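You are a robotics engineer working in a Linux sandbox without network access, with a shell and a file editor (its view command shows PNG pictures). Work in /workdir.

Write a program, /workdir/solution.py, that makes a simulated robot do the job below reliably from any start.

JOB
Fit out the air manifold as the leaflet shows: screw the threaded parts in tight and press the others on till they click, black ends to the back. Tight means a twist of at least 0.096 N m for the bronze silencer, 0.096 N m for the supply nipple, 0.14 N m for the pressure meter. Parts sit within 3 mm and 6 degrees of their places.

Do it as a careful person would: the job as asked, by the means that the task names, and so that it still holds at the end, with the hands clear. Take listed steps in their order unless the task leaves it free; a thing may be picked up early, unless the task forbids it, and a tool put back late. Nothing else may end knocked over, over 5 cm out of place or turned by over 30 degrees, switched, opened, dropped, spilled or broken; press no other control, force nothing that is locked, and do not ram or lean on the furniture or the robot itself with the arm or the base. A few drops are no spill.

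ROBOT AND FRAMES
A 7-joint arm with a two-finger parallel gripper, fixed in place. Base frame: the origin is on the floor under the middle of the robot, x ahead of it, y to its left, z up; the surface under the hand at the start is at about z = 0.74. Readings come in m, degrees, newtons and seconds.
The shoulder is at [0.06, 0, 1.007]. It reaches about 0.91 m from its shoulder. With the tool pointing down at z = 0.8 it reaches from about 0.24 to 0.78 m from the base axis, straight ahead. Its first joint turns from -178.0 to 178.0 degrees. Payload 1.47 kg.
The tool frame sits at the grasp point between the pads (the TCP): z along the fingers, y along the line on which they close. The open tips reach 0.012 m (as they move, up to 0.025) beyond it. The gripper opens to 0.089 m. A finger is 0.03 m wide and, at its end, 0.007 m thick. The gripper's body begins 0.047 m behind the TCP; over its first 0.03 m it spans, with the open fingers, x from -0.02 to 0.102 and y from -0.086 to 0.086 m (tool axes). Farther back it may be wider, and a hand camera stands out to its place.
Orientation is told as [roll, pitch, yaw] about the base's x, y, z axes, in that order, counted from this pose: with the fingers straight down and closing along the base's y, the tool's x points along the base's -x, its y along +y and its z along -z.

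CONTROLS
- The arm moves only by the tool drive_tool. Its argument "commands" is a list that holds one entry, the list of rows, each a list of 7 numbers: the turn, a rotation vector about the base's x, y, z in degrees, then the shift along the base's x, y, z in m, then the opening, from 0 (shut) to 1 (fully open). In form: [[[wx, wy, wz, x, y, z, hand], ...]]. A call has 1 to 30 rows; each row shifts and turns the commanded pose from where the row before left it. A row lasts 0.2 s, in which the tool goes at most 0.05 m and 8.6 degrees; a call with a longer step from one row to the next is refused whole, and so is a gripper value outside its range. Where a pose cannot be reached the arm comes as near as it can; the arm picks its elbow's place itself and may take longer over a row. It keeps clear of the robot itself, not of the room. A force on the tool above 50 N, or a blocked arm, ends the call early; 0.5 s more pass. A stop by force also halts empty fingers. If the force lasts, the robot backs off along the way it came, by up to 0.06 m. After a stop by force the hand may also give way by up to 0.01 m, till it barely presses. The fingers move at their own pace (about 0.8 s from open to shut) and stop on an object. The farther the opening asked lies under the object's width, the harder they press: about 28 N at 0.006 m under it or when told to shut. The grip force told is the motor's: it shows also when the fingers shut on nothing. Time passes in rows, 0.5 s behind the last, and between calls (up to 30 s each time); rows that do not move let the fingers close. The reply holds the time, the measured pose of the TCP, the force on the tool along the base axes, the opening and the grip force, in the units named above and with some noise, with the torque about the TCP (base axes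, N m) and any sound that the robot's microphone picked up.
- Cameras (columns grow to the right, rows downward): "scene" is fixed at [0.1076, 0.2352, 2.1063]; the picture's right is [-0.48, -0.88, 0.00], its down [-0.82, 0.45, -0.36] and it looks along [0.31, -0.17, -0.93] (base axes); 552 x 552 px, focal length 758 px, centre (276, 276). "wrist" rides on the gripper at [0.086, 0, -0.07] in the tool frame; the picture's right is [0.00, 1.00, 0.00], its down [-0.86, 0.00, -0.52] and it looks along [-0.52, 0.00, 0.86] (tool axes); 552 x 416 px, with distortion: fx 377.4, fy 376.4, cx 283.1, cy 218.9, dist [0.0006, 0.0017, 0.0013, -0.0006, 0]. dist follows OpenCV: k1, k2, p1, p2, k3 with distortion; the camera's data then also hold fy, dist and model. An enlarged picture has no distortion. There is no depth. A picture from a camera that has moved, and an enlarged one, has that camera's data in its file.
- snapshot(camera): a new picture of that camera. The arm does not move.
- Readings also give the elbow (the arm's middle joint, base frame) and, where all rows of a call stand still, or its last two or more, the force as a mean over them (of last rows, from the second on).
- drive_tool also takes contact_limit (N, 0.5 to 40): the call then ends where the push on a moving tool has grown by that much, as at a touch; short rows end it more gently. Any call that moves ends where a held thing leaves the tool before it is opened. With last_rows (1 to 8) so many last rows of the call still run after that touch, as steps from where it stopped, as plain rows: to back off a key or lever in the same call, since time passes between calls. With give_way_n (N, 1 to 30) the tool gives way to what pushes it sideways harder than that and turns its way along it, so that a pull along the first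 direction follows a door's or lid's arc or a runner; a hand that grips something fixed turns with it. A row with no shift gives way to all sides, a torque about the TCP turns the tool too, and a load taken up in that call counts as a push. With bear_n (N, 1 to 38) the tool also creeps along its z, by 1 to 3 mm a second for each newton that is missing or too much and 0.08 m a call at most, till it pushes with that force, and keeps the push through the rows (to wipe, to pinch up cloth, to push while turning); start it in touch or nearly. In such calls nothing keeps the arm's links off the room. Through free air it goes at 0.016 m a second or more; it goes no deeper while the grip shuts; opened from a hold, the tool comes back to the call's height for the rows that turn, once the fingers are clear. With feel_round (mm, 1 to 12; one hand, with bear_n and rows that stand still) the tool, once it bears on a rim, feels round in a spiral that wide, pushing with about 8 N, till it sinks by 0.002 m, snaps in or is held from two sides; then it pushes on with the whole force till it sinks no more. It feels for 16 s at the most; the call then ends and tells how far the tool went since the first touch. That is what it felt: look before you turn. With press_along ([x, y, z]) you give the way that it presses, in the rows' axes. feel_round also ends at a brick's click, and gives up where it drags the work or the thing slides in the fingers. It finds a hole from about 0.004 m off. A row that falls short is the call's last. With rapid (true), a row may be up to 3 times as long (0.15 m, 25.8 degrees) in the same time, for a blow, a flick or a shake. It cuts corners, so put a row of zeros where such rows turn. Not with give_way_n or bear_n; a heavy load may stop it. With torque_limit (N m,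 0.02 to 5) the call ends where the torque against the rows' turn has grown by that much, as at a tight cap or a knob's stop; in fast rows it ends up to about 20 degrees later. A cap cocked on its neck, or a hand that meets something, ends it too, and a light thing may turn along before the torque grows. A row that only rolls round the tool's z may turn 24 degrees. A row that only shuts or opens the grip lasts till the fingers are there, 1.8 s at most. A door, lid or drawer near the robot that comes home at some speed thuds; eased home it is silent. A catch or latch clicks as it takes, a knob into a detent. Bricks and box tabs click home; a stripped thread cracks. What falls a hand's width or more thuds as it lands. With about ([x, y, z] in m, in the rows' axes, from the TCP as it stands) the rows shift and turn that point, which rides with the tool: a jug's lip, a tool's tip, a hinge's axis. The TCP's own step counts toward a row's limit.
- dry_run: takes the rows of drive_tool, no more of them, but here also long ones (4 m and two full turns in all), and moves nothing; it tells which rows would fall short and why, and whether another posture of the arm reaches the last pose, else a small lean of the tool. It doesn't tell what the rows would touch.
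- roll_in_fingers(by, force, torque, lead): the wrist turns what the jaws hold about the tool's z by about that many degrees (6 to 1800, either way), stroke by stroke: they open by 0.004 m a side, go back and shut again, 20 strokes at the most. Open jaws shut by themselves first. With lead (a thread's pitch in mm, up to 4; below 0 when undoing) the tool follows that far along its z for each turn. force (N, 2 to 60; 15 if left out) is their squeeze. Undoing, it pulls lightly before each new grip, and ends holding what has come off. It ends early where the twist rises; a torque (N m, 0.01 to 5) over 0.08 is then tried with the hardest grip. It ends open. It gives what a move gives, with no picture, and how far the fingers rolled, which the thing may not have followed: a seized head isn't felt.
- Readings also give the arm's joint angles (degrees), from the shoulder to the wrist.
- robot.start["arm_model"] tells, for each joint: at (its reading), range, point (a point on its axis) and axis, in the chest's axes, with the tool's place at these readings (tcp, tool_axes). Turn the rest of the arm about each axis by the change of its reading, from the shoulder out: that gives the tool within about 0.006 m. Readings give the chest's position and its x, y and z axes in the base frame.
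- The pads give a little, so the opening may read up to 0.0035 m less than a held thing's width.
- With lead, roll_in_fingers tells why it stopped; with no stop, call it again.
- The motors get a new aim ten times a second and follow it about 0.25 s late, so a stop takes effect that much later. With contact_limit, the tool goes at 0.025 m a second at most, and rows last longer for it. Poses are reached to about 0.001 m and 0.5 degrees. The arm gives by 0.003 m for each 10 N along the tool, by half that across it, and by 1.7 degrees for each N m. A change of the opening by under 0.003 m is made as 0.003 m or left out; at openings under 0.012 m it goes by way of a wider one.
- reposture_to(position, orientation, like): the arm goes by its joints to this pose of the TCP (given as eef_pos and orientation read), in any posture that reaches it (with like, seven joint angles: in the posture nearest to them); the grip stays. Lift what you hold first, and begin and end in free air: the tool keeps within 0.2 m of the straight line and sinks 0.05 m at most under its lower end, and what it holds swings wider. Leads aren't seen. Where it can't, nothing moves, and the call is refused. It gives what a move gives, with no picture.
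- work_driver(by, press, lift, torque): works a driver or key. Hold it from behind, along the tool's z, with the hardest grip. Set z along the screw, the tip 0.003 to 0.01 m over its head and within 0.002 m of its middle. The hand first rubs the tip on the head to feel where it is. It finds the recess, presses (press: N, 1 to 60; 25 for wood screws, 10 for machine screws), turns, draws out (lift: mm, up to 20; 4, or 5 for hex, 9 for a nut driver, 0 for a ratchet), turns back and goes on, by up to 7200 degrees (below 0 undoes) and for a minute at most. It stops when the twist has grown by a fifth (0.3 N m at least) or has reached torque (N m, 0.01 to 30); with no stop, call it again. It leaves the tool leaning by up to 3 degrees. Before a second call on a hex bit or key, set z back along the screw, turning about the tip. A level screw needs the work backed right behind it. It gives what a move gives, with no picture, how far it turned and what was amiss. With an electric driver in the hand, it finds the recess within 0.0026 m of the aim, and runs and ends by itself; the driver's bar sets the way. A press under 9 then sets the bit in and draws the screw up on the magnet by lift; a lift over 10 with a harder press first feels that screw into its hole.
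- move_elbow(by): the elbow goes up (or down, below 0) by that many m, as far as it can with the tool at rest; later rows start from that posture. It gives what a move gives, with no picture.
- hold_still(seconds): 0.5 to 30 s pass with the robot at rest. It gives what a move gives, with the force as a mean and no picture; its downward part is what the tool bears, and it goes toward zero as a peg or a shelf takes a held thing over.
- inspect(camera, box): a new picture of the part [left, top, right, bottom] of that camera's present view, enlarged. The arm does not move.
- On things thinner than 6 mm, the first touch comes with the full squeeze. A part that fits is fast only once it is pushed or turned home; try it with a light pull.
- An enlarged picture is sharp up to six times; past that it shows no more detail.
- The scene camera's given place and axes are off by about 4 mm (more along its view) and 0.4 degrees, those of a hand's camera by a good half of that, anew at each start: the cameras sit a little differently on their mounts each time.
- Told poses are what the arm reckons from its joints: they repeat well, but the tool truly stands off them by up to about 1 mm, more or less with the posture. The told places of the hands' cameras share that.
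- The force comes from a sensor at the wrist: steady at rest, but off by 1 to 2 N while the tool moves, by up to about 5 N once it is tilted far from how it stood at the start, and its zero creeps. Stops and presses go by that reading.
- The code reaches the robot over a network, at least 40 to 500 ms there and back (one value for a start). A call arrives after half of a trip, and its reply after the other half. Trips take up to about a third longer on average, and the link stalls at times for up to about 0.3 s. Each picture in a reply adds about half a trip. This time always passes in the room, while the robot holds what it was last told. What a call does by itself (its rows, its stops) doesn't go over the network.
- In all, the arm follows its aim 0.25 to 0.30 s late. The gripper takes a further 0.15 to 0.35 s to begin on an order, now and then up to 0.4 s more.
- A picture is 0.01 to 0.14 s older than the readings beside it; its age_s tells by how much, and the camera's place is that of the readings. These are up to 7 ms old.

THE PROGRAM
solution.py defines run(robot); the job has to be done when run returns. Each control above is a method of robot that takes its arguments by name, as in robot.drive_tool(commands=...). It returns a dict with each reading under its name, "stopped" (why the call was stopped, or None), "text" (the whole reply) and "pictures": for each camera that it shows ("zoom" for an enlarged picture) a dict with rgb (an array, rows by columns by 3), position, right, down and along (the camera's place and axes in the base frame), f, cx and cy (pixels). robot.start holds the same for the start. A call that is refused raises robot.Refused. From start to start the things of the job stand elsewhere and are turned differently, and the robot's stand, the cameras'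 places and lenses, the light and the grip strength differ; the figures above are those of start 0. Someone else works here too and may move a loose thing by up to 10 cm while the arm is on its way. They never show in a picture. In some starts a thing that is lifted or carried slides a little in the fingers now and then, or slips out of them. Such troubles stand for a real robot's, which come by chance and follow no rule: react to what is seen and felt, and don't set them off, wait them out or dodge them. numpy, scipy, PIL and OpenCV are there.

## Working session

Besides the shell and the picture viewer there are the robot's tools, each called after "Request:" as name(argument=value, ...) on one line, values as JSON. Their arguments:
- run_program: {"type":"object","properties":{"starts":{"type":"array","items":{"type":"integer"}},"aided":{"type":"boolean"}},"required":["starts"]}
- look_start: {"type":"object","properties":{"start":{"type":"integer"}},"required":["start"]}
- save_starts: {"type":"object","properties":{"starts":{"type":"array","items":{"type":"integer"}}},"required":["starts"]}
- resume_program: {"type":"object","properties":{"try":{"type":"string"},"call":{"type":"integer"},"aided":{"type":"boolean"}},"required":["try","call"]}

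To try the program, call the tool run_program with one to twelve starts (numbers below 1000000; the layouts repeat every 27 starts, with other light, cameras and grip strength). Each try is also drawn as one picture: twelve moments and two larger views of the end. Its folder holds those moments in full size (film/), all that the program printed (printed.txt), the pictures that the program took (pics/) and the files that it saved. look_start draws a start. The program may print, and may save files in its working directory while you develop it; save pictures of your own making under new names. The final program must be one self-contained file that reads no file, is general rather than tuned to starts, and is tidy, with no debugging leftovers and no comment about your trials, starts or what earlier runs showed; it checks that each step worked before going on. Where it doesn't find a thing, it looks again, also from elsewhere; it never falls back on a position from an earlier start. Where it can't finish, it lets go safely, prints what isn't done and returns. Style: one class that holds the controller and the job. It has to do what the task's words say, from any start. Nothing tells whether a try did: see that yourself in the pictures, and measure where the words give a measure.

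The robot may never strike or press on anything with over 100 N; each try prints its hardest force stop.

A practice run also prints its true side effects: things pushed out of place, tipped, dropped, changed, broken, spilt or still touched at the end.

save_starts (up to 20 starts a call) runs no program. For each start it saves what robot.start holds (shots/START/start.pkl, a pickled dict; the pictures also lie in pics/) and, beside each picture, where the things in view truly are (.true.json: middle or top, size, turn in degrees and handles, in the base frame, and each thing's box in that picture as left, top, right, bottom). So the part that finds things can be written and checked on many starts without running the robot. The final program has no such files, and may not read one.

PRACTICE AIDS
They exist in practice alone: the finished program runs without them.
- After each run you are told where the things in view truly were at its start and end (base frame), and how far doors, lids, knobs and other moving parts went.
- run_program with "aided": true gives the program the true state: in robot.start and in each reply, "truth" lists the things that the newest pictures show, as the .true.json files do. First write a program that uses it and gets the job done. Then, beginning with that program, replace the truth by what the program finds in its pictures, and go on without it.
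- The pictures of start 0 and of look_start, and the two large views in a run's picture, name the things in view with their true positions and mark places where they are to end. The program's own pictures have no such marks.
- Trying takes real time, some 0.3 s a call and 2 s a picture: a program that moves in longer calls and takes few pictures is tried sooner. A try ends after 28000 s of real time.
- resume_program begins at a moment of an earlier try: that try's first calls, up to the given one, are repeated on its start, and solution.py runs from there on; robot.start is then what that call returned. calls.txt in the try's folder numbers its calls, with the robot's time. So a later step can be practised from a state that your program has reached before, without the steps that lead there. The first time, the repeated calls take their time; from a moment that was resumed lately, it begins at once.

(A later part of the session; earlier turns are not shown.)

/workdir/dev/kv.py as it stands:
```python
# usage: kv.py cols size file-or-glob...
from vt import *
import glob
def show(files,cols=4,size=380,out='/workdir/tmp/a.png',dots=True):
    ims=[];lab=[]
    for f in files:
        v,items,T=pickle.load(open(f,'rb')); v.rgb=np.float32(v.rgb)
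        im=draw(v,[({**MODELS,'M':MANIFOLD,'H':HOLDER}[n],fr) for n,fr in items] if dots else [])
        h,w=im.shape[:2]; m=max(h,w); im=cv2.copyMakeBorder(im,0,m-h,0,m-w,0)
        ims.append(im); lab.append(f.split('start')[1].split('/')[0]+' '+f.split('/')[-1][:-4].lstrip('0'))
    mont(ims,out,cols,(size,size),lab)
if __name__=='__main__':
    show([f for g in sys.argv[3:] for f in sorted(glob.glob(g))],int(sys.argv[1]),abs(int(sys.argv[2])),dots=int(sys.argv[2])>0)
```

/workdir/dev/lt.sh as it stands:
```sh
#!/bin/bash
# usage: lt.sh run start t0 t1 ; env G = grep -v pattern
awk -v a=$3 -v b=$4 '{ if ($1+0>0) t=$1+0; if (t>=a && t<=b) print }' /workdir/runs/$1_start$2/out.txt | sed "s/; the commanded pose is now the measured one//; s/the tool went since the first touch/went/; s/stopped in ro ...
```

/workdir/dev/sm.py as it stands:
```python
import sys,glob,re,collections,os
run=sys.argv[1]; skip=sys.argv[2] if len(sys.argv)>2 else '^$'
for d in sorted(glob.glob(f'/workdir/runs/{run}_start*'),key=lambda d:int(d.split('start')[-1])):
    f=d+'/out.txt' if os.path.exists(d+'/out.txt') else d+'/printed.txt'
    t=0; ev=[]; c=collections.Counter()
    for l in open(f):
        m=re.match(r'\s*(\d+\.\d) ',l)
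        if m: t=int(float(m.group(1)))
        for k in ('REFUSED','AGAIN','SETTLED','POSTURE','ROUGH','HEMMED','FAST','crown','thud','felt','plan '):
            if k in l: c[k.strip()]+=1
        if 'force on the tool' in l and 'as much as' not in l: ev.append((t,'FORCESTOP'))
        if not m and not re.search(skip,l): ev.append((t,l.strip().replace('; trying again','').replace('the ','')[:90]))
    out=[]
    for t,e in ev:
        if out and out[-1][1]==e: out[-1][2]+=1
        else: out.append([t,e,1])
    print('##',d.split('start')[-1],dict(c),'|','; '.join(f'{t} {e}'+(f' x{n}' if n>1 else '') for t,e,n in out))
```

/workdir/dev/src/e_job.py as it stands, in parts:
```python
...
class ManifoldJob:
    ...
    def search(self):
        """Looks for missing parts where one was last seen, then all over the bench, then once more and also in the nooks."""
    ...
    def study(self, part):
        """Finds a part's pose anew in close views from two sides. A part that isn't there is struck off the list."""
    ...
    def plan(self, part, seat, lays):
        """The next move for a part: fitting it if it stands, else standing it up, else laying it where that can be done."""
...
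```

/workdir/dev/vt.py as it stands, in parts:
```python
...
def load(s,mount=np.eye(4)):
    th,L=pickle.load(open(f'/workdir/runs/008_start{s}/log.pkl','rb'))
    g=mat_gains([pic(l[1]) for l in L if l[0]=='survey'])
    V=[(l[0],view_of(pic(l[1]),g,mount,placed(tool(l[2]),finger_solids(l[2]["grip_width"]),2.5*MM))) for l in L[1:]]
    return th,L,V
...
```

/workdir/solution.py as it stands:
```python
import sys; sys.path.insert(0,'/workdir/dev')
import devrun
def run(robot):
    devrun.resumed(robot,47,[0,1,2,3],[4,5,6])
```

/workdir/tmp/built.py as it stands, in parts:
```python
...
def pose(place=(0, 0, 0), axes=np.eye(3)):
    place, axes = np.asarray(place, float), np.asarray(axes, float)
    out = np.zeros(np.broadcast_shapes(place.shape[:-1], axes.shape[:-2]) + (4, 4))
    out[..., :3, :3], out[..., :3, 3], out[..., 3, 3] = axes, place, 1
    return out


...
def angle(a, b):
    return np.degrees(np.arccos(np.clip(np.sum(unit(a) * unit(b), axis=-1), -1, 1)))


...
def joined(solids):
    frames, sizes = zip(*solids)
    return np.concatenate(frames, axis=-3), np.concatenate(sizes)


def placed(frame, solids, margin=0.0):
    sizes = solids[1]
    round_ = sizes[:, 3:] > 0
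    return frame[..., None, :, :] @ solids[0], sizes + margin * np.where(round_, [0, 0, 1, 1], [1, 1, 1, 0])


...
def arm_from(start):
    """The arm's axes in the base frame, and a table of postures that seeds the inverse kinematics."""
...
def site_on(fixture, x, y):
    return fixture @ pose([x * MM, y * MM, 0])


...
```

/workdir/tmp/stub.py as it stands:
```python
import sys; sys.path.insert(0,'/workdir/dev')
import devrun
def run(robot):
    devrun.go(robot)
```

```bash
cd /workdir && W=150 dev/lt.sh 027 47 0 9999 | grep -E "study|plan|REFUSED|POSTURE|=====|: the|fitted" | head -30
```

```text
 1227.0 ===== cap 34 120 cpu 7.99
 1243.2 study fitting shares 0.92 0.92 tilt 0.05 at [691.72,-251.16,764.89] low -9.87
 1254.6 study cap shares 0.9 0.89 tilt 0.85 at [810.93,438.31,753.35] low 0.13
 1254.6 plan cap stand w 30.0 theta 44.21 lean 45.0 costs 1.92 0.8 early 0.0
 1297.5 study cap shares 1.0 1.0 tilt 0.19 at [441.23,437.54,753.71] low 0.63
 1297.5 plan cap fit w 30.0 theta 0.06 lean 0.18 costs 0.22 0.22 early 0.0
 1342.8 ===== red 20 63 cpu 15.33
 1354.5 study red shares 0.94 0.94 tilt 89.84 at [608.76,360.52,752.87] low -0.31
 1354.5 plan red stand w 62.0 theta 64.84 lean 25.0 costs 3.5 1.18 early 0.33
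 1398.0 study red shares 0.84 0.84 tilt 0.13 at [439.83,358.83,766.2] low 0.1
 1398.0 plan red fit w 62.0 theta 0.02 lean 0.13 costs 0.23 0.43 early 0.0
 1448.0 ===== green 20 21 cpu 19.92
 1459.1 study green shares 0.84 0.84 tilt 89.78 at [515.28,225.89,752.64] low -0.57
 1459.1 plan green stand w 62.0 theta 64.78 lean 25.0 costs 3.68 1.53 early 0.0
 1505.7 study green shares 0.68 0.7 tilt 0.34 at [439.79,278.43,766.56] low 0.39
 1505.7 plan green fit w 62.0 theta 0.32 lean 0.12 costs 0.26 0.25 early 0.0
 1521.3 >> ['stopped in row 10: the held thing left the tool'] F [0.8,1.3,0.2] w 0.05 z 0.8
green: the green slipped out of the fingers
 1537.8 study green shares 0.76 0.75 tilt 0.71 at [437.13,272.05,765.9] low -0.54
 1537.8 plan green fit w 62.0 theta 0.2 lean 0.68 costs 0.26 0.27 early 0.0
all parts are fitted
```

```bash
cd /workdir/dev && cat > t10.py <<'E'
# offline: the real study() on saved views, then the planner on the result
from vt import *
import e_job,glob
from e_job import *
class Fake(ManifoldJob):
    def __init__(s):
        s.arm=arm_from(pickle.load(open('/workdir/shots/47/start.pkl','rb'))); s.posture=np.radians([20,20,0,100,0,60,0.])
        s.level=.74; s.manifold=pose([.665,0,.776]); s.holder=pose([.68,-.32,.758])
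        s.fixtures=joined([placed(s.manifold,MANIFOLD_SOLIDS),placed(s.holder,HOLDER_SOLIDS)])
        s.loose,s.fitted,s.failed=[],[],[]; s.bench=np.float32([[.25,-.75],[1.1,-.75],[1.1,.75],[.25,.75]])[:,None]
    def trace(s,*a): pass
    def keep(s,*a): pass
    def face(s,*a,**k): pass
    def close_up(s,*a): return s.queue.pop(0)
j=Fake()
for tag in ('01178.5','01211.3','01788.8'):
    j.queue=[]
    for f in sorted(glob.glob(f'/workdir/runs/024_start47/k/{tag}*study.pkl')):
        v,items,T=pickle.load(open(f,'rb')); v.rgb=np.float32(v.rgb); j.queue.append(v)
    p=Record(kind=KINDS['cap'],frame=items[0][1],floor=.74,known=False); j.loose=[p]
    print(tag,j.study(p),'tilt',round(angle(p.frame[:3,2],Z)),'turned from logged',round(angle(p.frame[:3,2],items[0][1][:3,2])))
    lays=0
    for _ in range(5):
        m=j.plan(p,site_on(j.manifold,*CAP_STEM),lays); print('   ',m.purpose,round(m.cost,1),m.placing.frame[:3,3].round(3))
        if m.purpose=='fit': break
        lays+=m.purpose=='lay'; p.frame=m.placing.frame
E
python3 t10.py
```

```text
01178.5 True tilt 0 turned from logged 0
    stand 5.2 [0.48 0.2  0.74]
    fit 0.4 [0.699 0.12  0.776]
01211.3 True tilt 180 turned from logged 180
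    lay 10.4 [0.411 0.364 0.755]
    stand 7.0 [0.4  0.32 0.74]
    fit 0.5 [0.699 0.12  0.776]
01788.8 True tilt 90 turned from logged 0
    stand 7.5 [ 0.48 -0.2   0.74]
    fit 0.5 [0.699 0.12  0.776]
```

```bash
cd /workdir && cp tmp/stub.py solution.py
```

```text
(no output)
```

Request:
run_program(starts=[54,55,56,57,58,59,60,61,62,63,64,65], aided=true)

```text
start 54: the program ran to its end; ended at 1950 s after 1085 calls; force stops 0; side effects: none; picture: runs/028_start54/film.png
truly, at the start (base frame, m): red solenoid valve middle [0.488, 0.298, 0.752], turned 135.0 degrees; green solenoid valve middle [0.403, 0.034, 0.752], turned 38.0 degrees; blue solenoid valve middle [0.701, 0.326, 0.752], turned 114.0 degrees; blanking plate middle [0.592, 0.314, 0.749], turned 25.0 degrees; hose fitting middle [0.525, -0.446, 0.748], turned 179.0 degrees; hose fitting middle [0.428, -0.192, 0.748], turned -56.0 degrees; hose fitting middle [0.709, -0.283, 0.748], turned -35.0 degrees; port stopper middle [0.678, -0.151, 0.748], turned 169.0 degrees; bronze silencer middle [0.415, -0.097, 0.749], turned 128.0 degrees; bronze silencer middle [0.469, -0.352, 0.749], turned 26.0 degrees; supply nipple middle [0.659, -0.22, 0.75], turned 157.0 degrees; pressure meter middle [0.637, -0.294, 0.759], turned 175.0 degrees; regulator cap middle [0.686, -0.042, 0.752], turned 72.0 degrees
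truly, at the end (base frame, m): red solenoid valve middle [0.585, 0.063, 0.801], turned -90.0 degrees; green solenoid valve middle [0.585, 0.021, 0.801], turned -90.0 degrees; blue solenoid valve middle [0.585, -0.021, 0.801], turned -90.0 degrees; blanking plate middle [0.585, -0.063, 0.785], turned -90.0 degrees; hose fitting middle [0.527, 0.021, 0.782], turned -41.0 degrees; hose fitting middle [0.527, -0.021, 0.782], turned -156.0 degrees; hose fitting middle [0.527, 0.063, 0.782], turned -5.0 degrees; port stopper middle [0.527, -0.063, 0.78], turned 17.0 degrees; bronze silencer middle [0.528, -0.11, 0.79], turned 77.0 degrees; bronze silencer middle [0.602, -0.11, 0.79], turned -134.0 degrees; supply nipple middle [0.565, -0.141, 0.789], turned 76.0 degrees; pressure meter middle [0.535, 0.122, 0.786], turned 13.0 degrees; regulator cap middle [0.598, 0.12, 0.788], turned 90.0 degrees; valve block leaflet middle [0.855, 0.005, 0.873], turned -81.0 degrees

start 55: the program ran to its end; ended at 1853 s after 909 calls; force stops 0; side effects: none; picture: runs/028_start55/film.png
truly, at the start (base frame, m): red solenoid valve middle [0.64, 0.372, 0.752], turned 102.0 degrees; green solenoid valve middle [0.491, 0.026, 0.752], turned -95.0 degrees; blue solenoid valve middle [0.707, 0.101, 0.752], turned -12.0 degrees; blanking plate middle [0.482, 0.139, 0.749], turned -145.0 degrees; hose fitting middle [0.584, -0.45, 0.748], turned -15.0 degrees; hose fitting middle [0.414, 0.008, 0.748], turned 35.0 degrees; hose fitting middle [0.85, -0.251, 0.748], turned 142.0 degrees; port stopper middle [0.488, -0.151, 0.748], turned -33.0 degrees; bronze silencer middle [0.714, -0.066, 0.749], turned -102.0 degrees; bronze silencer middle [0.708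, -0.121, 0.749], turned -21.0 degrees; supply nipple middle [0.75, -0.193, 0.75], turned -178.0 degrees; pressure meter middle [0.577, -0.148, 0.759], turned -25.0 degrees; regulator cap middle [0.705, 0.276, 0.752], turned -125.0 degrees
truly, at the end (base frame, m): red solenoid valve middle [0.635, 0.113, 0.801], turned -90.0 degrees; green solenoid valve middle [0.635, 0.071, 0.801], turned -90.0 degrees; blue solenoid valve middle [0.635, 0.029, 0.801], turned -90.0 degrees; blanking plate middle [0.635, -0.013, 0.785], turned -90.0 degrees; hose fitting middle [0.577, 0.113, 0.782], turned -78.0 degrees; hose fitting middle [0.577, 0.071, 0.782], turned 72.0 degrees; hose fitting middle [0.577, 0.029, 0.782], turned -67.0 degrees; port stopper middle [0.577, -0.013, 0.78], turned -65.0 degrees; bronze silencer middle [0.652, -0.06, 0.79], turned -104.0 degrees; bronze silencer middle [0.578, -0.06, 0.79], turned -120.0 degrees; supply nipple middle [0.615, -0.091, 0.789], turned -135.0 degrees; pressure meter middle [0.585, 0.172, 0.786], turned -9.0 degrees; regulator cap middle [0.648, 0.17, 0.788], turned -126.0 degrees; valve block leaflet middle [0.889, 0.099, 0.873], turned -81.0 degrees

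start 56: the program ran to its end; ended at 2134 s after 1104 calls; force stops 0; side effects: none; picture: runs/028_start56/film.png
truly, at the start (base frame, m): red solenoid valve middle [0.647, 0.175, 0.752], turned 43.0 degrees; green solenoid valve middle [0.539, 0.243, 0.752], turned -30.0 degrees; blue solenoid valve middle [0.355, 0.001, 0.752], turned -139.0 degrees; blanking plate middle [0.652, 0.285, 0.749], turned 45.0 degrees; hose fitting middle [0.683, -0.48, 0.748], turned -56.0 degrees; hose fitting middle [0.454, -0.261, 0.748], turned -127.0 degrees; hose fitting middle [0.731, -0.15, 0.748], turned -100.0 degrees; port stopper middle [0.386, -0.248, 0.748], turned 141.0 degrees; bronze silencer middle [0.551, -0.61, 0.749], turned 54.0 degrees; bronze silencer middle [0.439, -0.43, 0.749], turned -163.0 degrees; supply nipple middle [0.712, -0.398, 0.75], turned 103.0 degrees; pressure meter middle [0.446, -0.136, 0.759], turned -83.0 degrees; regulator cap middle [0.524, -0.226, 0.752], turned 137.0 degrees
truly, at the end (base frame, m): red solenoid valve middle [0.635, -0.087, 0.801], turned -90.0 degrees; green solenoid valve middle [0.635, -0.129, 0.801], turned -90.0 degrees; blue solenoid valve middle [0.635, -0.171, 0.801], turned -90.0 degrees; blanking plate middle [0.635, -0.213, 0.785], turned -90.0 degrees; hose fitting middle [0.577, -0.129, 0.782], turned 70.0 degrees; hose fitting middle [0.577, -0.171, 0.782], turned -139.0 degrees; hose fitting middle [0.577, -0.087, 0.782], turned -87.0 degrees; port stopper middle [0.577, -0.213, 0.78], turned 139.0 degrees; bronze silencer middle [0.652, -0.26, 0.79], turned -150.0 degrees; bronze silencer middle [0.578, -0.26, 0.79], turned -149.0 degrees; supply nipple middle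 [0.615, -0.291, 0.789], turned -48.0 degrees; pressure meter middle [0.585, -0.028, 0.786], turned -63.0 degrees; regulator cap middle [0.648, -0.03, 0.788], turned -178.0 degrees; valve block leaflet middle [0.857, -0.122, 0.873], turned -90.0 degrees

start 57: the program ran to its end; ended at 1593 s after 832 calls; force stops 0; side effects: none; picture: runs/028_start57/film.png
truly, at the start (base frame, m): red solenoid valve middle [0.497, 0.188, 0.752], turned -8.0 degrees; green solenoid valve middle [0.428, 0.334, 0.752], turned -36.0 degrees; blue solenoid valve middle [0.478, 0.529, 0.752], turned 52.0 degrees; blanking plate middle [0.61, 0.327, 0.749], turned 125.0 degrees; hose fitting middle [0.545, -0.157, 0.748], turned -26.0 degrees; hose fitting middle [0.483, -0.019, 0.748], turned -151.0 degrees; hose fitting middle [0.405, -0.184, 0.748], turned 48.0 degrees; port stopper middle [0.719, -0.305, 0.748], turned -98.0 degrees; bronze silencer middle [0.39, -0.112, 0.749], turned -50.0 degrees; bronze silencer middle [0.647, -0.095, 0.749], turned -24.0 degrees; supply nipple middle [0.758, -0.097, 0.75], turned -32.0 degrees; pressure meter middle [0.729, 0.007, 0.759], turned -97.0 degrees; regulator cap middle [0.721, 0.227, 0.752], turned 76.0 degrees
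truly, at the end (base frame, m): red solenoid valve middle [0.635, 0.163, 0.801], turned -90.0 degrees; green solenoid valve middle [0.635, 0.121, 0.801], turned -90.0 degrees; blue solenoid valve middle [0.635, 0.079, 0.801], turned -90.0 degrees; blanking plate middle [0.635, 0.037, 0.785], turned -90.0 degrees; hose fitting middle [0.577, 0.163, 0.782], turned -48.0 degrees; hose fitting middle [0.577, 0.121, 0.782], turned 86.0 degrees; hose fitting middle [0.577, 0.079, 0.782], turned 73.0 degrees; port stopper middle [0.577, 0.037, 0.78], turned 56.0 degrees; bronze silencer middle [0.652, -0.01, 0.79], turned 75.0 degrees; bronze silencer middle [0.578, -0.01, 0.79], turned -104.0 degrees; supply nipple middle [0.615, -0.041, 0.789], turned 90.0 degrees; pressure meter middle [0.585, 0.222, 0.786], turned -68.0 degrees; regulator cap middle [0.648, 0.22, 0.788], turned 68.0 degrees; valve block leaflet middle [0.903, 0.115, 0.873], turned -89.0 degrees

start 58: the program ran to its end; ended at 4666 s after 2221 calls; force stops 0; side effects: none; picture: runs/028_start58/film.png
truly, at the start (base frame, m): red solenoid valve middle [0.386, 0.106, 0.752], turned 43.0 degrees; green solenoid valve middle [0.656, 0.481, 0.752], turned 18.0 degrees; blue solenoid valve middle [0.322, 0.319, 0.752], turned -162.0 degrees; blanking plate middle [0.504, 0.291, 0.749], turned 135.0 degrees; hose fitting middle [0.664, -0.266, 0.748], turned -51.0 degrees; hose fitting middle [0.641, -0.034, 0.748], turned -24.0 degrees; hose fitting middle [0.436, 0.028, 0.748], turned 142.0 degrees; port stopper middle [0.408, -0.421, 0.748], turned -124.0 degrees; bronze silencer middle [0.694, 0.139, 0.749], turned 122.0 degrees; bronze silencer middle [0.706,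 -0.028, 0.749], turned 64.0 degrees; supply nipple middle [0.599, -0.414, 0.75], turned 134.0 degrees; pressure meter middle [0.51, -0.141, 0.759], turned 30.0 degrees; regulator cap middle [0.439, 0.424, 0.752], turned 54.0 degrees
truly, at the end (base frame, m): red solenoid valve middle [0.585, 0.113, 0.801], turned -90.0 degrees; green solenoid valve middle [0.585, 0.071, 0.801], turned -90.0 degrees; blue solenoid valve middle [0.585, 0.029, 0.801], turned -90.0 degrees; blanking plate middle [0.585, -0.013, 0.785], turned -90.0 degrees; hose fitting middle [0.527, 0.071, 0.782], turned 62.0 degrees; hose fitting middle [0.527, 0.113, 0.782], turned 41.0 degrees; hose fitting middle [0.527, 0.029, 0.782], turned 19.0 degrees; port stopper middle [0.527, -0.013, 0.78], turned -46.0 degrees; bronze silencer middle [0.528, -0.06, 0.79], turned 17.0 degrees; bronze silencer middle [0.602, -0.06, 0.79], turned -136.0 degrees; supply nipple middle [0.359, -0.478, 0.75], turned -145.0 degrees; pressure meter middle [0.535, 0.172, 0.786], turned 60.0 degrees; regulator cap middle [0.598, 0.17, 0.788], turned 10.0 degrees; valve block leaflet middle [0.849, 0.069, 0.873], turned -86.0 degrees

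start 59: the program ran to its end; ended at 2132 s after 1019 calls; force stops 0; side effects: vb fitting2 on the floor; picture: runs/028_start59/film.png
truly, at the start (base frame, m): red solenoid valve middle [0.565, 0.311, 0.752], turned -178.0 degrees; green solenoid valve middle [0.804, 0.398, 0.752], turned 130.0 degrees; blue solenoid valve middle [0.337, 0.382, 0.752], turned -135.0 degrees; blanking plate middle [0.648, 0.346, 0.749], turned -179.0 degrees; hose fitting middle [0.489, 0.088, 0.748], turned 124.0 degrees; hose fitting middle [0.672, -0.095, 0.748], turned 149.0 degrees; hose fitting middle [0.658, -0.227, 0.748], turned -156.0 degrees; port stopper middle [0.647, -0.304, 0.748], turned 54.0 degrees; bronze silencer middle [0.748, -0.376, 0.749], turned 119.0 degrees; bronze silencer middle [0.568, -0.396, 0.749], turned -121.0 degrees; supply nipple middle [0.772, -0.256, 0.75], turned -97.0 degrees; pressure meter middle [0.452, -0.3, 0.759], turned -59.0 degrees; regulator cap middle [0.605, 0.446, 0.752], turned -64.0 degrees
truly, at the end (base frame, m): red solenoid valve middle [0.585, 0.113, 0.801], turned -90.0 degrees; green solenoid valve middle [0.585, 0.071, 0.801], turned -90.0 degrees; blue solenoid valve middle [0.585, 0.029, 0.801], turned -90.0 degrees; blanking plate middle [0.585, -0.013, 0.785], turned -90.0 degrees; hose fitting middle [0.527, 0.071, 0.782], turned 26.0 degrees; hose fitting middle [0.527, 0.113, 0.782], turned -71.0 degrees; port stopper middle [0.527, -0.013, 0.78], turned -8.0 degrees; bronze silencer middle [0.528, -0.06, 0.79], turned -77.0 degrees; bronze silencer middle [0.602, -0.06, 0.79], turned 60.0 degrees; supply nipple middle [0.565, -0.091, 0.789], turned 74.0 degrees; pressure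 meter middle [0.535, 0.172, 0.786], turned 18.0 degrees; regulator cap middle [0.598, 0.17, 0.788], turned -102.0 degrees; valve block leaflet middle [0.821, 0.012, 0.873], turned -91.0 degrees

start 60: the program ran to its end; ended at 2012 s after 1041 calls; force stops 0; side effects: none; picture: runs/028_start60/film.png
truly, at the start (base frame, m): red solenoid valve middle [0.42, 0.413, 0.752], turned -101.0 degrees; green solenoid valve middle [0.496, 0.184, 0.752], turned -16.0 degrees; blue solenoid valve middle [0.381, 0.22, 0.752], turned 5.0 degrees; blanking plate middle [0.727, 0.076, 0.749], turned -153.0 degrees; hose fitting middle [0.724, 0.006, 0.748], turned -137.0 degrees; hose fitting middle [0.546, -0.432, 0.748], turned -158.0 degrees; hose fitting middle [0.718, -0.047, 0.748], turned 139.0 degrees; port stopper middle [0.52, -0.352, 0.748], turned 116.0 degrees; bronze silencer middle [0.536, 0.054, 0.749], turned -56.0 degrees; bronze silencer middle [0.714, -0.125, 0.749], turned 99.0 degrees; supply nipple middle [0.475, -0.217, 0.75], turned 109.0 degrees; pressure meter middle [0.756, -0.388, 0.759], turned -149.0 degrees; regulator cap middle [0.684, 0.41, 0.752], turned -168.0 degrees
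truly, at the end (base frame, m): red solenoid valve middle [0.635, 0.113, 0.801], turned -90.0 degrees; green solenoid valve middle [0.635, 0.071, 0.801], turned -90.0 degrees; blue solenoid valve middle [0.635, 0.029, 0.801], turned -90.0 degrees; blanking plate middle [0.635, -0.013, 0.785], turned -90.0 degrees; hose fitting middle [0.577, 0.029, 0.782], turned 176.0 degrees; hose fitting middle [0.577, 0.113, 0.782], turned -79.0 degrees; hose fitting middle [0.577, 0.071, 0.782], turned 50.0 degrees; port stopper middle [0.577, -0.013, 0.78], turned -40.0 degrees; bronze silencer middle [0.652, -0.06, 0.79], turned 90.0 degrees; bronze silencer middle [0.578, -0.06, 0.79], turned 75.0 degrees; supply nipple middle [0.615, -0.091, 0.789], turned -113.0 degrees; pressure meter middle [0.585, 0.172, 0.786], turned -139.0 degrees; regulator cap middle [0.648, 0.17, 0.788], turned 99.0 degrees; valve block leaflet middle [0.884, 0.037, 0.873], turned -93.0 degrees

start 61: the program ran to its end; ended at 2297 s after 1090 calls; force stops 0; side effects: none; picture: runs/028_start61/film.png
truly, at the start (base frame, m): red solenoid valve middle [0.504, 0.353, 0.752], turned -164.0 degrees; green solenoid valve middle [0.46, 0.2, 0.752], turned -125.0 degrees; blue solenoid valve middle [0.614, 0.42, 0.752], turned -32.0 degrees; blanking plate middle [0.513, 0.453, 0.749], turned 112.0 degrees; hose fitting middle [0.729, -0.1, 0.748], turned -78.0 degrees; hose fitting middle [0.477, -0.142, 0.748], turned 65.0 degrees; hose fitting middle [0.818, -0.227, 0.748], turned 107.0 degrees; port stopper middle [0.405, -0.258, 0.748], turned -155.0 degrees; bronze silencer middle [0.709, -0.174, 0.749], turned -169.0 degrees; bronze silencer middle [0.481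, -0.05, 0.749], turned 104.0 degrees; supply nipple middle [0.592, -0.393, 0.75], turned -35.0 degrees; pressure meter middle [0.696, -0.343, 0.759], turned 116.0 degrees; regulator cap middle [0.727, 0.168, 0.752], turned -139.0 degrees
truly, at the end (base frame, m): red solenoid valve middle [0.635, 0.113, 0.801], turned -90.0 degrees; green solenoid valve middle [0.635, 0.071, 0.801], turned -90.0 degrees; blue solenoid valve middle [0.635, 0.029, 0.801], turned -90.0 degrees; blanking plate middle [0.635, -0.013, 0.785], turned -90.0 degrees; hose fitting middle [0.577, 0.029, 0.782], turned -57.0 degrees; hose fitting middle [0.577, 0.113, 0.782], turned -79.0 degrees; hose fitting middle [0.577, 0.071, 0.782], turned 12.0 degrees; port stopper middle [0.577, -0.013, 0.78], turned -48.0 degrees; bronze silencer middle [0.652, -0.06, 0.79], turned -101.0 degrees; bronze silencer middle [0.578, -0.06, 0.79], turned -104.0 degrees; supply nipple middle [0.615, -0.091, 0.789], turned 33.0 degrees; pressure meter middle [0.585, 0.172, 0.786], turned 156.0 degrees; regulator cap middle [0.648, 0.17, 0.788], turned -146.0 degrees; valve block leaflet middle [0.908, 0.036, 0.873], turned -95.0 degrees

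start 62: the program ran to its end; ended at 1888 s after 884 calls; force stops 0; side effects: none; picture: runs/028_start62/film.png
truly, at the start (base frame, m): red solenoid valve middle [0.718, 0.219, 0.752], turned -35.0 degrees; green solenoid valve middle [0.798, 0.359, 0.752], turned 172.0 degrees; blue solenoid valve middle [0.726, 0.446, 0.752], turned -170.0 degrees; blanking plate middle [0.492, 0.147, 0.749], turned 9.0 degrees; hose fitting middle [0.699, -0.183, 0.748], turned -53.0 degrees; hose fitting middle [0.571, -0.386, 0.748], turned -74.0 degrees; hose fitting middle [0.642, -0.245, 0.763], turned 112.0 degrees; port stopper middle [0.702, -0.377, 0.748], turned 164.0 degrees; bronze silencer middle [0.816, -0.255, 0.749], turned -147.0 degrees; bronze silencer middle [0.731, 0.069, 0.749], turned 77.0 degrees; supply nipple middle [0.372, -0.075, 0.75], turned -167.0 degrees; pressure meter middle [0.464, -0.281, 0.759], turned 131.0 degrees; regulator cap middle [0.634, 0.365, 0.752], turned 40.0 degrees
truly, at the end (base frame, m): red solenoid valve middle [0.635, 0.113, 0.801], turned -90.0 degrees; green solenoid valve middle [0.635, 0.071, 0.801], turned -90.0 degrees; blue solenoid valve middle [0.635, 0.029, 0.801], turned -90.0 degrees; blanking plate middle [0.635, -0.013, 0.785], turned -90.0 degrees; hose fitting middle [0.577, 0.071, 0.782], turned 66.0 degrees; hose fitting middle [0.577, 0.029, 0.782], turned 60.0 degrees; hose fitting middle [0.577, 0.113, 0.782], turned 157.0 degrees; port stopper middle [0.577, -0.013, 0.78], turned 87.0 degrees; bronze silencer middle [0.652, -0.06, 0.79], turned -75.0 degrees; bronze silencer middle [0.578, -0.06, 0.79], turned 8.0 degrees; supply nipple middle [0.615, -0.091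, 0.789], turned 53.0 degrees; pressure meter middle [0.585, 0.172, 0.786], turned 155.0 degrees; regulator cap middle [0.648, 0.17, 0.788], turned 53.0 degrees; valve block leaflet middle [0.871, 0.064, 0.873], turned -89.0 degrees

start 63: the program ran to its end; ended at 2105 s after 997 calls; force stops 0; side effects: none; picture: runs/028_start63/film.png
truly, at the start (base frame, m): red solenoid valve middle [0.629, 0.305, 0.752], turned -112.0 degrees; green solenoid valve middle [0.72, -0.039, 0.752], turned 109.0 degrees; blue solenoid valve middle [0.759, 0.354, 0.752], turned 107.0 degrees; blanking plate middle [0.663, 0.196, 0.749], turned 27.0 degrees; hose fitting middle [0.442, -0.049, 0.748], turned 158.0 degrees; hose fitting middle [0.464, -0.397, 0.748], turned 171.0 degrees; hose fitting middle [0.553, -0.363, 0.748], turned 66.0 degrees; port stopper middle [0.503, -0.142, 0.748], turned 144.0 degrees; bronze silencer middle [0.592, -0.235, 0.752], turned -84.0 degrees; bronze silencer middle [0.789, -0.377, 0.749], turned -23.0 degrees; supply nipple middle [0.723, -0.279, 0.75], turned 91.0 degrees; pressure meter middle [0.812, -0.287, 0.759], turned 137.0 degrees; regulator cap middle [0.522, 0.223, 0.752], turned -20.0 degrees; valve block leaflet middle [0.881, 0.007, 0.873], turned -93.0 degrees
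truly, at the end (base frame, m): red solenoid valve middle [0.635, 0.013, 0.801], turned -90.0 degrees; green solenoid valve middle [0.635, -0.029, 0.801], turned -90.0 degrees; blue solenoid valve middle [0.635, -0.071, 0.801], turned -90.0 degrees; blanking plate middle [0.635, -0.113, 0.785], turned -90.0 degrees; hose fitting middle [0.577, -0.071, 0.782], turned -48.0 degrees; hose fitting middle [0.577, -0.029, 0.782], turned -79.0 degrees; hose fitting middle [0.577, 0.013, 0.782], turned -66.0 degrees; port stopper middle [0.577, -0.113, 0.78], turned 26.0 degrees; bronze silencer middle [0.652, -0.16, 0.79], turned -150.0 degrees; bronze silencer middle [0.578, -0.16, 0.79], turned 60.0 degrees; supply nipple middle [0.615, -0.191, 0.789], turned 145.0 degrees; pressure meter middle [0.585, 0.072, 0.786], turned -139.0 degrees; regulator cap middle [0.648, 0.07, 0.788], turned -12.0 degrees; valve block leaflet middle [0.881, 0.007, 0.873], turned -93.0 degrees

start 64: the program ran to its end; ended at 1954 s after 837 calls; force stops 0; side effects: none; picture: runs/028_start64/film.png
truly, at the start (base frame, m): red solenoid valve middle [0.671, 0.382, 0.752], turned -52.0 degrees; green solenoid valve middle [0.795, 0.343, 0.752], turned 176.0 degrees; blue solenoid valve middle [0.46, 0.124, 0.752], turned -99.0 degrees; blanking plate middle [0.507, 0.472, 0.749], turned -116.0 degrees; hose fitting middle [0.709, -0.147, 0.748], turned -172.0 degrees; hose fitting middle [0.705, -0.068, 0.748], turned -57.0 degrees; hose fitting middle [0.532, -0.367, 0.748], turned 146.0 degrees; port stopper middle [0.751, -0.332, 0.748], turned -26.0 degrees; bronze silencer middle [0.418, 0.039, 0.749], turned -62.0 degrees; bronze silencer middle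 [0.835, -0.295, 0.749], turned -126.0 degrees; supply nipple middle [0.494, -0.024, 0.75], turned 90.0 degrees; pressure meter middle [0.642, -0.156, 0.755], turned -170.0 degrees; regulator cap middle [0.513, 0.26, 0.752], turned 53.0 degrees
truly, at the end (base frame, m): red solenoid valve middle [0.635, 0.113, 0.801], turned -90.0 degrees; green solenoid valve middle [0.635, 0.071, 0.801], turned -90.0 degrees; blue solenoid valve middle [0.635, 0.029, 0.801], turned -90.0 degrees; blanking plate middle [0.635, -0.013, 0.785], turned -90.0 degrees; hose fitting middle [0.577, 0.113, 0.782], turned 92.0 degrees; hose fitting middle [0.577, 0.029, 0.782], turned -79.0 degrees; hose fitting middle [0.577, 0.071, 0.782], turned -17.0 degrees; port stopper middle [0.577, -0.013, 0.78], turned -42.0 degrees; bronze silencer middle [0.578, -0.06, 0.79], turned 76.0 degrees; bronze silencer middle [0.652, -0.06, 0.79], turned -103.0 degrees; supply nipple middle [0.615, -0.091, 0.789], turned 76.0 degrees; pressure meter middle [0.585, 0.172, 0.786], turned 161.0 degrees; regulator cap middle [0.648, 0.17, 0.788], turned 30.0 degrees; valve block leaflet middle [0.86, -0.009, 0.873], turned -94.0 degrees

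start 65: the program ran to its end; ended at 1774 s after 905 calls; force stops 0; side effects: none; picture: runs/028_start65/film.png
truly, at the start (base frame, m): red solenoid valve middle [0.602, 0.286, 0.752], turned 176.0 degrees; green solenoid valve middle [0.369, 0.284, 0.752], turned -172.0 degrees; blue solenoid valve middle [0.535, 0.508, 0.752], turned -78.0 degrees; blanking plate middle [0.836, 0.285, 0.749], turned -110.0 degrees; hose fitting middle [0.468, -0.091, 0.748], turned 54.0 degrees; hose fitting middle [0.453, -0.241, 0.748], turned 151.0 degrees; hose fitting middle [0.735, -0.196, 0.748], turned -70.0 degrees; port stopper middle [0.546, -0.137, 0.748], turned 127.0 degrees; bronze silencer middle [0.55, -0.362, 0.749], turned -54.0 degrees; bronze silencer middle [0.742, -0.125, 0.749], turned 20.0 degrees; supply nipple middle [0.604, -0.143, 0.75], turned -74.0 degrees; pressure meter middle [0.455, -0.179, 0.759], turned -30.0 degrees; regulator cap middle [0.714, 0.168, 0.752], turned -115.0 degrees
truly, at the end (base frame, m): red solenoid valve middle [0.635, 0.113, 0.801], turned -90.0 degrees; green solenoid valve middle [0.635, 0.071, 0.801], turned -90.0 degrees; blue solenoid valve middle [0.635, 0.029, 0.801], turned -90.0 degrees; blanking plate middle [0.635, -0.013, 0.785], turned -90.0 degrees; hose fitting middle [0.577, 0.113, 0.782], turned -59.0 degrees; hose fitting middle [0.577, 0.029, 0.782], turned -68.0 degrees; hose fitting middle [0.577, 0.071, 0.782], turned -57.0 degrees; port stopper middle [0.577, -0.013, 0.78], turned 35.0 degrees; bronze silencer middle [0.652, -0.06, 0.79], turned -115.0 degrees; bronze silencer middle [0.578, -0.06, 0.79], turned -106.0 degrees; supply nipple middle [0.615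, -0.091, 0.789], turned 75.0 degrees; pressure meter middle [0.585, 0.172, 0.786], turned 21.0 degrees; regulator cap middle [0.648, 0.17, 0.788], turned -119.0 degrees; valve block leaflet middle [0.9, 0.025, 0.873], turned -86.0 degrees
```

```bash
cd /workdir; python3 dev/sm.py 028 | cut -c1-420; grep -n -E "=====" runs/028_start58/out.txt | cut -c1-60 | head -6;  grep -E "nipple" runs/028_start58/out.txt | sed 's/, /,/g; s/  */ /g' | cut -c1-130 | head -60
```

```text
## 54 {'plan': 41, 'POSTURE': 3, 'felt': 10, 'HEMMED': 1} | 63 meter: meter slipped out of fingers; 1058 green: green slipped out of fingers; 1208 blue: blue is not where it was; 1320 blank: blank slipped out of fingers; 1511 fitting: fitting slipped out of fingers; 1942 all parts are fitted
## 55 {'plan': 32, 'felt': 5, 'SETTLED': 1, 'crown': 2} | 647 nipple: nipple slipped out of fingers; 1161 blue: no free way for arm; 1845 all parts are fitted
## 56 {'HEMMED': 1, 'plan': 44, 'SETTLED': 2, 'felt': 5, 'ROUGH': 1} | 698 silencer: silencer slipped out of fingers; 896 nipple: nipple slipped out of fingers; 1010 nipple: nipple slipped in fingers; 1403 blue: blue slipped out of fingers; 1557 blank: blank slipped out of fingers; 2000 stopper: stopper is not where it was; 2126 all parts are fitted
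## 57 {'plan': 30, 'SETTLED': 3, 'HEMMED': 1, 'felt': 3} | 1405 fitting: fitting slipped out of fingers; 1587 all parts are fitted
## 58 {'plan': 42, 'felt': 96, 'SETTLED': 5, 'AGAIN': 88} | 763 nipple: nipple does not find its hole x11; 4660 not fitted: nipple
## 59 {'plan': 32, 'POSTURE': 1, 'felt': 4, 'SETTLED': 2, 'HEMMED': 1, 'thud': 1} | 78 meter: meter slipped out of fingers; 1413 fitting: fitting slipped out of fingers; 1990 no fitting was found; 2125 not fitted: fitting
## 60 {'plan': 37, 'POSTURE': 1, 'felt': 6, 'HEMMED': 1, 'SETTLED': 3, 'AGAIN': 1} | 287 silencer: silencer slipped out of fingers x2; 393 silencer: something lies in way; 398 silencer: silencer slipped out of fingers; 2004 all parts are fitted
## 61 {'plan': 34, 'SETTLED': 3, 'AGAIN': 16, 'felt': 14} | 768 nipple: nipple does not find its hole x2; 2289 all parts are fitted
## 62 {'plan': 31, 'SETTLED': 1, 'felt': 4, 'AGAIN': 2, 'POSTURE': 1} | 502 silencer: silencer slipped out of fingers; 857 nipple: nipple slipped out of fingers; 1060 red: red slipped out of fingers; 1880 all parts are fitted
## 63 {'HEMMED': 1, 'plan': 38, 'SETTLED': 4, 'felt': 2, 'ROUGH': 2, 'thud': 1} | 521 silencer: silencer is not where it was; 850 nipple: nipple slipped out of fingers; 1237 green: green slipped out of fingers; 2096 all parts are fitted
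## 64 {'plan': 30, 'ROUGH': 1, 'felt': 8, 'HEMMED': 1, 'SETTLED': 2} | 1945 all parts are fitted
## 65 {'plan': 34, 'felt': 7, 'SETTLED': 1, 'HEMMED': 1, 'POSTURE': 1} | 1082 blue: blue is not where it was; 1150 blue: blue slipped out of fingers; 1768 all parts are fitted
4:   38.7 ===== meter -30 122 cpu 9.58
18:  166.2 ===== silencer 37 -110 cpu 13.0
51:  368.6 ===== silencer -37 -110 cpu 20.09
82:  570.5 ===== nipple 0 -141 cpu 26.65
807: 3664.9 ===== cap 34 120 cpu 61.32
851: 3844.5 ===== red 20 63 cpu 64.59
 570.5 ===== nipple 0 -141 cpu 26.65
 579.1 study nipple shares 0.64 0.64 tilt 90.2 at [600.37,-413.84,750.31] low 0.42
 579.1 plan nipple lay w 22.0 theta 90.2 lean 0.0 costs 0.21 5.14 early 0.0
 616.5 study nipple shares 0.54 0.52 tilt 91.11 at [361.65,-479.32,749.75] low -0.13
 616.5 plan nipple stand w 22.0 theta 27.11 lean 64.0 costs 5.02 2.35 early 6.5
nipple: the nipple does not find its hole; trying again
 904.4 study nipple shares 0.58 0.58 tilt 90.54 at [360.96,-477.84,749.37] low -0.51
 904.4 plan nipple stand w 22.0 theta 26.54 lean 64.0 costs 4.5 2.21 early 6.3
nipple: the nipple does not find its hole; trying again
 1201.2 study nipple shares 0.65 0.64 tilt 90.5 at [361.4,-478.77,749.74] low -0.14
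 1201.2 plan nipple stand w 22.0 theta 26.5 lean 64.0 costs 7.24 2.2 early 6.28
nipple: the nipple does not find its hole; trying again
 1449.8 study nipple shares 0.64 0.64 tilt 90.19 at [361.24,-478.37,750.14] low 0.23
 1449.8 plan nipple lay w 22.0 theta 90.19 lean 0.0 costs 0.28 4.91 early 0.0
 1480.4 study nipple shares 0.54 0.59 tilt 90.05 at [360.16,-477.79,749.73] low -0.17
 1480.4 plan nipple stand w 22.0 theta 26.05 lean 64.0 costs 7.87 2.23 early 6.57
nipple: the nipple does not find its hole; trying again
 1732.9 study nipple shares 0.65 0.65 tilt 90.22 at [361.14,-478.79,749.73] low -0.16
 1732.9 plan nipple stand w 22.0 theta 26.22 lean 64.0 costs 10.25 2.23 early 6.18
nipple: the nipple does not find its hole; trying again
 2019.8 study nipple shares 0.63 0.62 tilt 89.8 at [361.52,-478.42,750.3] low 0.36
 2019.8 plan nipple stand w 22.0 theta 25.8 lean 64.0 costs 12.9 2.23 early 6.48
nipple: the nipple does not find its hole; trying again
 2306.9 study nipple shares 0.65 0.64 tilt 90.32 at [360.47,-478.45,749.88] low -0.03
 2306.9 plan nipple lay w 22.0 theta 90.32 lean 0.0 costs 0.27 4.91 early 0.0
 2337.2 study nipple shares 0.55 0.54 tilt 91.17 at [361.22,-477.52,749.9] low 0.02
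 2337.2 plan nipple stand w 22.0 theta 27.17 lean 64.0 costs 11.0 2.35 early 6.52
nipple: the nipple does not find its hole; trying again
 2621.3 study nipple shares 0.64 0.65 tilt 90.31 at [362.1,-477.92,749.88] low -0.04
 2621.3 plan nipple stand w 22.0 theta 26.31 lean 64.0 costs 16.21 2.23 early 6.21
nipple: the nipple does not find its hole; trying again
 2915.9 study nipple shares 0.64 0.64 tilt 90.34 at [361.29,-478.45,749.84] low -0.08
 2915.9 plan nipple lay w 22.0 theta 90.34 lean 0.0 costs 0.27 4.91 early 0.0
 2947.5 study nipple shares 0.56 0.59 tilt 91.01 at [361.28,-478.59,749.65] low -0.23
 2947.5 plan nipple stand w 22.0 theta 27.01 lean 64.0 costs 14.06 2.35 early 6.46
nipple: the nipple does not find its hole; trying again
 3221.3 study nipple shares 0.65 0.65 tilt 90.3 at [361.51,-478.7,749.65] low -0.24
 3221.3 plan nipple stand w 22.0 theta 26.3 lean 64.0 costs 19.27 2.23 early 6.21
nipple: the nipple does not find its hole; trying again
 3499.0 study nipple shares 0.63 0.6 tilt 90.33 at [361.11,-478.41,749.87] low -0.04
 3499.0 plan nipple lay w 22.0 theta 90.33 lean 0.0 costs 0.26 4.9 early 0.0
 3530.0 study nipple shares 0.58 0.6 tilt 89.86 at [360.64,-478.87,749.14] low -0.78
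 3530.0 plan nipple stand w 22.0 theta 25.86 lean 64.0 costs 17.02 2.35 early 6.5
nipple: the nipple does not find its hole; trying again
not fitted: nipple
```

```bash
cd /workdir && W=130 dev/lt.sh 028 58 616 800 | head -48; cd dev; python3 kv.py 4 380 '../runs/028_start58/k/006[2-9]*' '../runs/028_start58/k/0070*'
```

```text
 616.5 study nipple shares 0.54 0.52 tilt 91.11 at [361.65,-479.32,749.75] low -0.13
 616.5 plan nipple stand w 22.0 theta 27.11 lean 64.0 costs 5.02 2.35 early 6.5
 624.8 hover share 0.64 shift [0.12,-1.22,-0.0] [0.06,0.03,-0.3]
 628.2 down [-0.19,-0.04,-0.02] False [0.2,-0.2,-0.7]
 629.6 grip 22.0 [0.1,0.0,-0.7]
 641.3 held shares [0.43,0.89,0.47] shift [-0.87,2.12,-2.21] turn [0.45,2.8,-0.21]
 641.3 site share 0.35 [-0.34,-0.09,-0.18]
 646.0 beside True 0.24
 651.6 entry True [0.23,0.12,7.78] early 9.74 [-0.3,0.0,0.3]
 668.8 >> ['went: [-0.0009,-0.0017,0.0]'] F [0.2,0.8,0.5] w 0.02 z 0.79
 669.6 felt [-0.87,-2.08,8.08] [-0.1,0.5,0.0]
 669.6 AGAIN 5.73 9.74
 672.8 held shares [0.89,0.89,0.47] shift [-0.14,-0.45,-0.36] turn [-0.07,0.37,-0.07]
 672.8 site share 0.33 [-0.36,-0.18,-0.23]
 677.2 beside True 0.48
 682.8 entry True [0.48,-0.44,7.96] early 9.76 [-0.5,0.1,0.3]
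 700.0 >> ['went: [-0.0019,0.0008,0.0]'] F [-1.0,-0.8,3.3] w 0.02 z 0.79
 700.8 felt [-1.32,0.56,7.86] [-0.1,-0.8,0.8]
 700.8 AGAIN 5.67 9.76
 704.0 held shares [0.85,0.87,0.46] shift [0.14,-0.14,-0.1] turn [-0.13,0.72,0.01]
 704.0 site share 0.34 [-0.58,-0.23,-0.48]
 708.3 beside True 0.21
 713.7 entry True [0.07,0.16,8.35] early 9.78 [-0.5,0.2,0.5]
 730.9 >> ['went: [-0.0056,-0.001,0.0006]'] F [-0.1,-0.5,3.1] w 0.02 z 0.79
 731.9 felt [-5.93,-0.24,9.25] [-0.3,0.2,-0.2]
 731.9 AGAIN 5.35 9.78
 735.3 held shares [0.84,0.84,0.46] shift [-0.04,0.23,-0.2] turn [-0.03,0.42,-0.11]
 735.3 site share 0.35 [-0.28,-0.26,-0.48]
 739.6 beside True 0.42
 743.4 SETTLED 2 [0.12,-1.04,0.64] [-0.29,-0.31,-0.04]
 745.1 entry True [0.31,-0.18,8.19] early 9.73 [-0.2,0.2,0.5]
 762.3 >> ['went: [-0.0029,0.0045,0.0006]'] F [0.4,-0.6,3.0] w 0.02 z 0.79
 763.1 felt [-2.79,4.32,8.99] [0.1,-0.1,1.0]
 763.1 AGAIN 5.37 9.73
nipple: the nipple does not find its hole
 766.1 aside stand [0.59,-0.24,0.76]
 768.2 held shares [0.84,0.84,0.46] shift [0.05,-0.06,0.02] turn [-0.15,-0.05,-0.15]
 768.2 site share 0.55 [-0.48,-0.21,-0.57]
 772.5 beside True 0.05
 778.0 entry True [1.04,0.7,9.0] early 9.6 [-0.4,0.4,0.7]
 785.0 >> ['went: [-0.003,0.0007,0.0]','SANK'] F [-0.2,0.8,0.4] w 0.02 z 0.79
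 785.0 felt [-1.86,1.3,9.0] [-0.2,0.8,0.4]
 785.0 AGAIN 4.88 9.6
 788.1 held shares [0.82,0.83,0.45] shift [-0.25,-0.64,-0.4] turn [-0.06,0.25,-0.02]
 788.1 site share 0.54 [-0.71,-0.11,-0.35]
 792.6 beside True 0.01
 798.1 entry True [0.17,-0.47,8.83] early 10.13 [-0.3,0.3,0.6]
```

View /workdir/tmp/a.png

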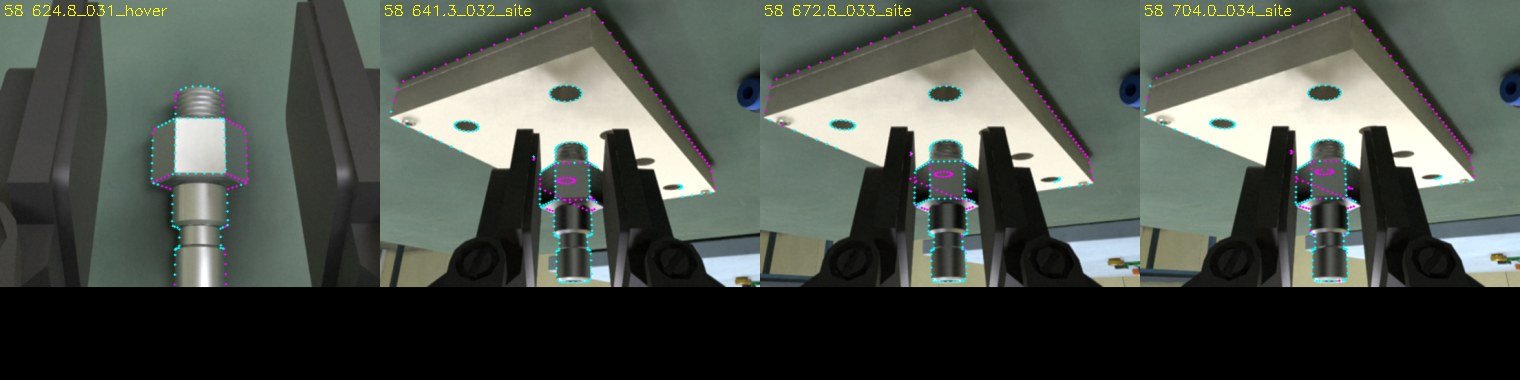

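```bash
cd /workdir && cat > dev/early.py <<'E'
import glob,re,sys,collections,numpy as np
R=collections.defaultdict(list)
for f in sorted(glob.glob(f'/workdir/runs/{sys.argv[1]}_start*/out.txt')):
    cur=None
    for l in open(f):
        m=re.search(r'plan (\w+) (\w+) .*w (\S+) theta (\S+) lean (\S+) .* early (\S+)',l)
        if m: cur=dict(k=m[1],p=m[2],w=float(m[3]),th=float(m[4]),lean=float(m[5]),e=float(m[6]),s=f.split('start')[1][:2]); continue
        if not cur or cur['p']!='stand': continue
        m=re.search(r' grip (\S+)',l)
        if m: cur['g']=float(m[1])
        m=re.search(r'beside \w+ (\S+)',l)
        if m: cur['b']=float(m[1])
        m=re.search(r'entry \w+ \[.*, (\S+)\] early (\S+)',l) 
        if m: cur['z']=float(m[1]); cur['e2']=float(m[2]); R[cur['k']].append(cur); cur=None
for k,v in R.items():
    d=np.array([c['e2']-c['e'] for c in v]); print(k,len(v),'planned',np.percentile([c['e'] for c in v],[10,50,90]).round(1),'extra',np.percentile(d,[0,10,50,90,100]).round(1),'>7.5:',sum(c['e2']>7.5 for c in v))
    if k in sys.argv[2:]: print('  ',' | '.join(f"{c['s']} l{c['lean']:.0f} g{c['g']} {c['e']:.1f}>{c['e2']:.1f} z{c['z']:.1f}" for c in v))
E
python3 dev/early.py '02[148]' nipple
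```

```text
silencer 73 planned [0. 0. 0.] extra [0. 0. 0. 0. 0.] >7.5: 0
nipple 49 planned [6.2 6.3 6.5] extra [-1.2 -0.6  1.3  3.3  3.9] >7.5: 25
   27 l64 g22.0 6.4>6.8 z4.0 | 27 l64 g22.0 6.4>5.2 z2.2 | 28 l64 g22.0 6.2>5.7 z2.7 | 29 l64 g22.1 6.3>8.7 z7.1 | 36 l64 g22.1 6.2>5.5 z3.6 | 37 l64 g22.0 6.5>7.6 z5.7 | 42 l64 g21.9 6.2>5.9 z3.8 | 43 l64 g22.0 6.5>7.1 z4.3 | 44 l59 g22.0 6.3>6.3 z4.5 | 50 l64 g22.0 6.4>7.3 z7.9 | 51 l64 g22.1 6.5>7.9 z6.7 | 52 l64 g21.9 6.2>7.5 z4.2 | 53 l64 g22.0 6.4>7.7 z5.5 | 30 l64 g22.1 6.4>8.8 z6.3 | 31 l59 g22.0 6.6>6.2 z3.5 | 32 l59 g22.0 6.4>9.3 z6.9 | 33 l64 g22.1 6.2>6.5 z4.1 | 34 l25 g21.8 6.2>5.1 z8.1 | 38 l64 g21.8 6.4>6.6 z3.5 | 45 l64 g21.9 6.1>6.5 z7.6 | 46 l64 g22.0 6.2>5.2 z2.3 | 47 l59 g22.1 6.6>9.5 z7.3 | 47 l64 g22.1 6.3>6.5 z4.6 | 48 l64 g22.0 6.2>7.2 z4.7 | 49 l64 g22.1 6.1>7.5 z5.0 | 54 l64 g21.9 6.1>8.1 z5.1 | 55 l64 g22.0 6.3>8.1 z6.7 | 56 l64 g22.1 6.2>6.1 z8.1 | 57 l64 g22.0 6.2>8.0 z5.9 | 58 l64 g22.0 6.5>9.7 z7.8 | 58 l64 g22.0 6.3>10.2 z9.0 | 58 l64 g22.0 6.3>9.4 z7.9 | 58 l64 g22.0 6.6>9.6 z8.4 | 58 l64 g22.0 6.2>9.8 z8.6 | 58 l64 g22.0 6.5>9.3 z8.1 | 58 l64 g22.0 6.5>10.1 z8.7 | 58 l64 g22.0 6.2>10.0 z8.7 | 58 l64 g22.0 6.5>8.9 z7.5 | 58 l64 g22.0 6.2>9.0 z7.8 | 58 l64 g22.0 6.5>9.0 z7.6 | 59 l64 g22.0 6.3>8.7 z6.0 | 60 l59 g22.0 6.3>7.2 z5.5 | 61 l64 g22.1 6.1>9.6 z7.9 | 61 l64 g22.1 6.5>8.5 z8.5 | 62 l64 g22.4 6.5>8.9 z7.8 | 63 l64 g22.0 6.2>5.3 z3.5 | 63 l64 g22.0 6.5>6.7 z4.5 | 64 l64 g22.1 6.2>6.7 z7.0 | 65 l64 g22.0 6.2>7.1 z5.2
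fitting 104 planned [4.7 5.7 6.4] extra [-6.2 -1.1  0.9  2.2  3. ] >7.5: 20
stopper 36 planned [4.5 5.3 6.4] extra [-1.8 -1.2  0.5  1.9  3. ] >7.5: 6
meter 16 planned [0. 0. 0.] extra [0. 0. 0. 1. 2.] >7.5: 0
```

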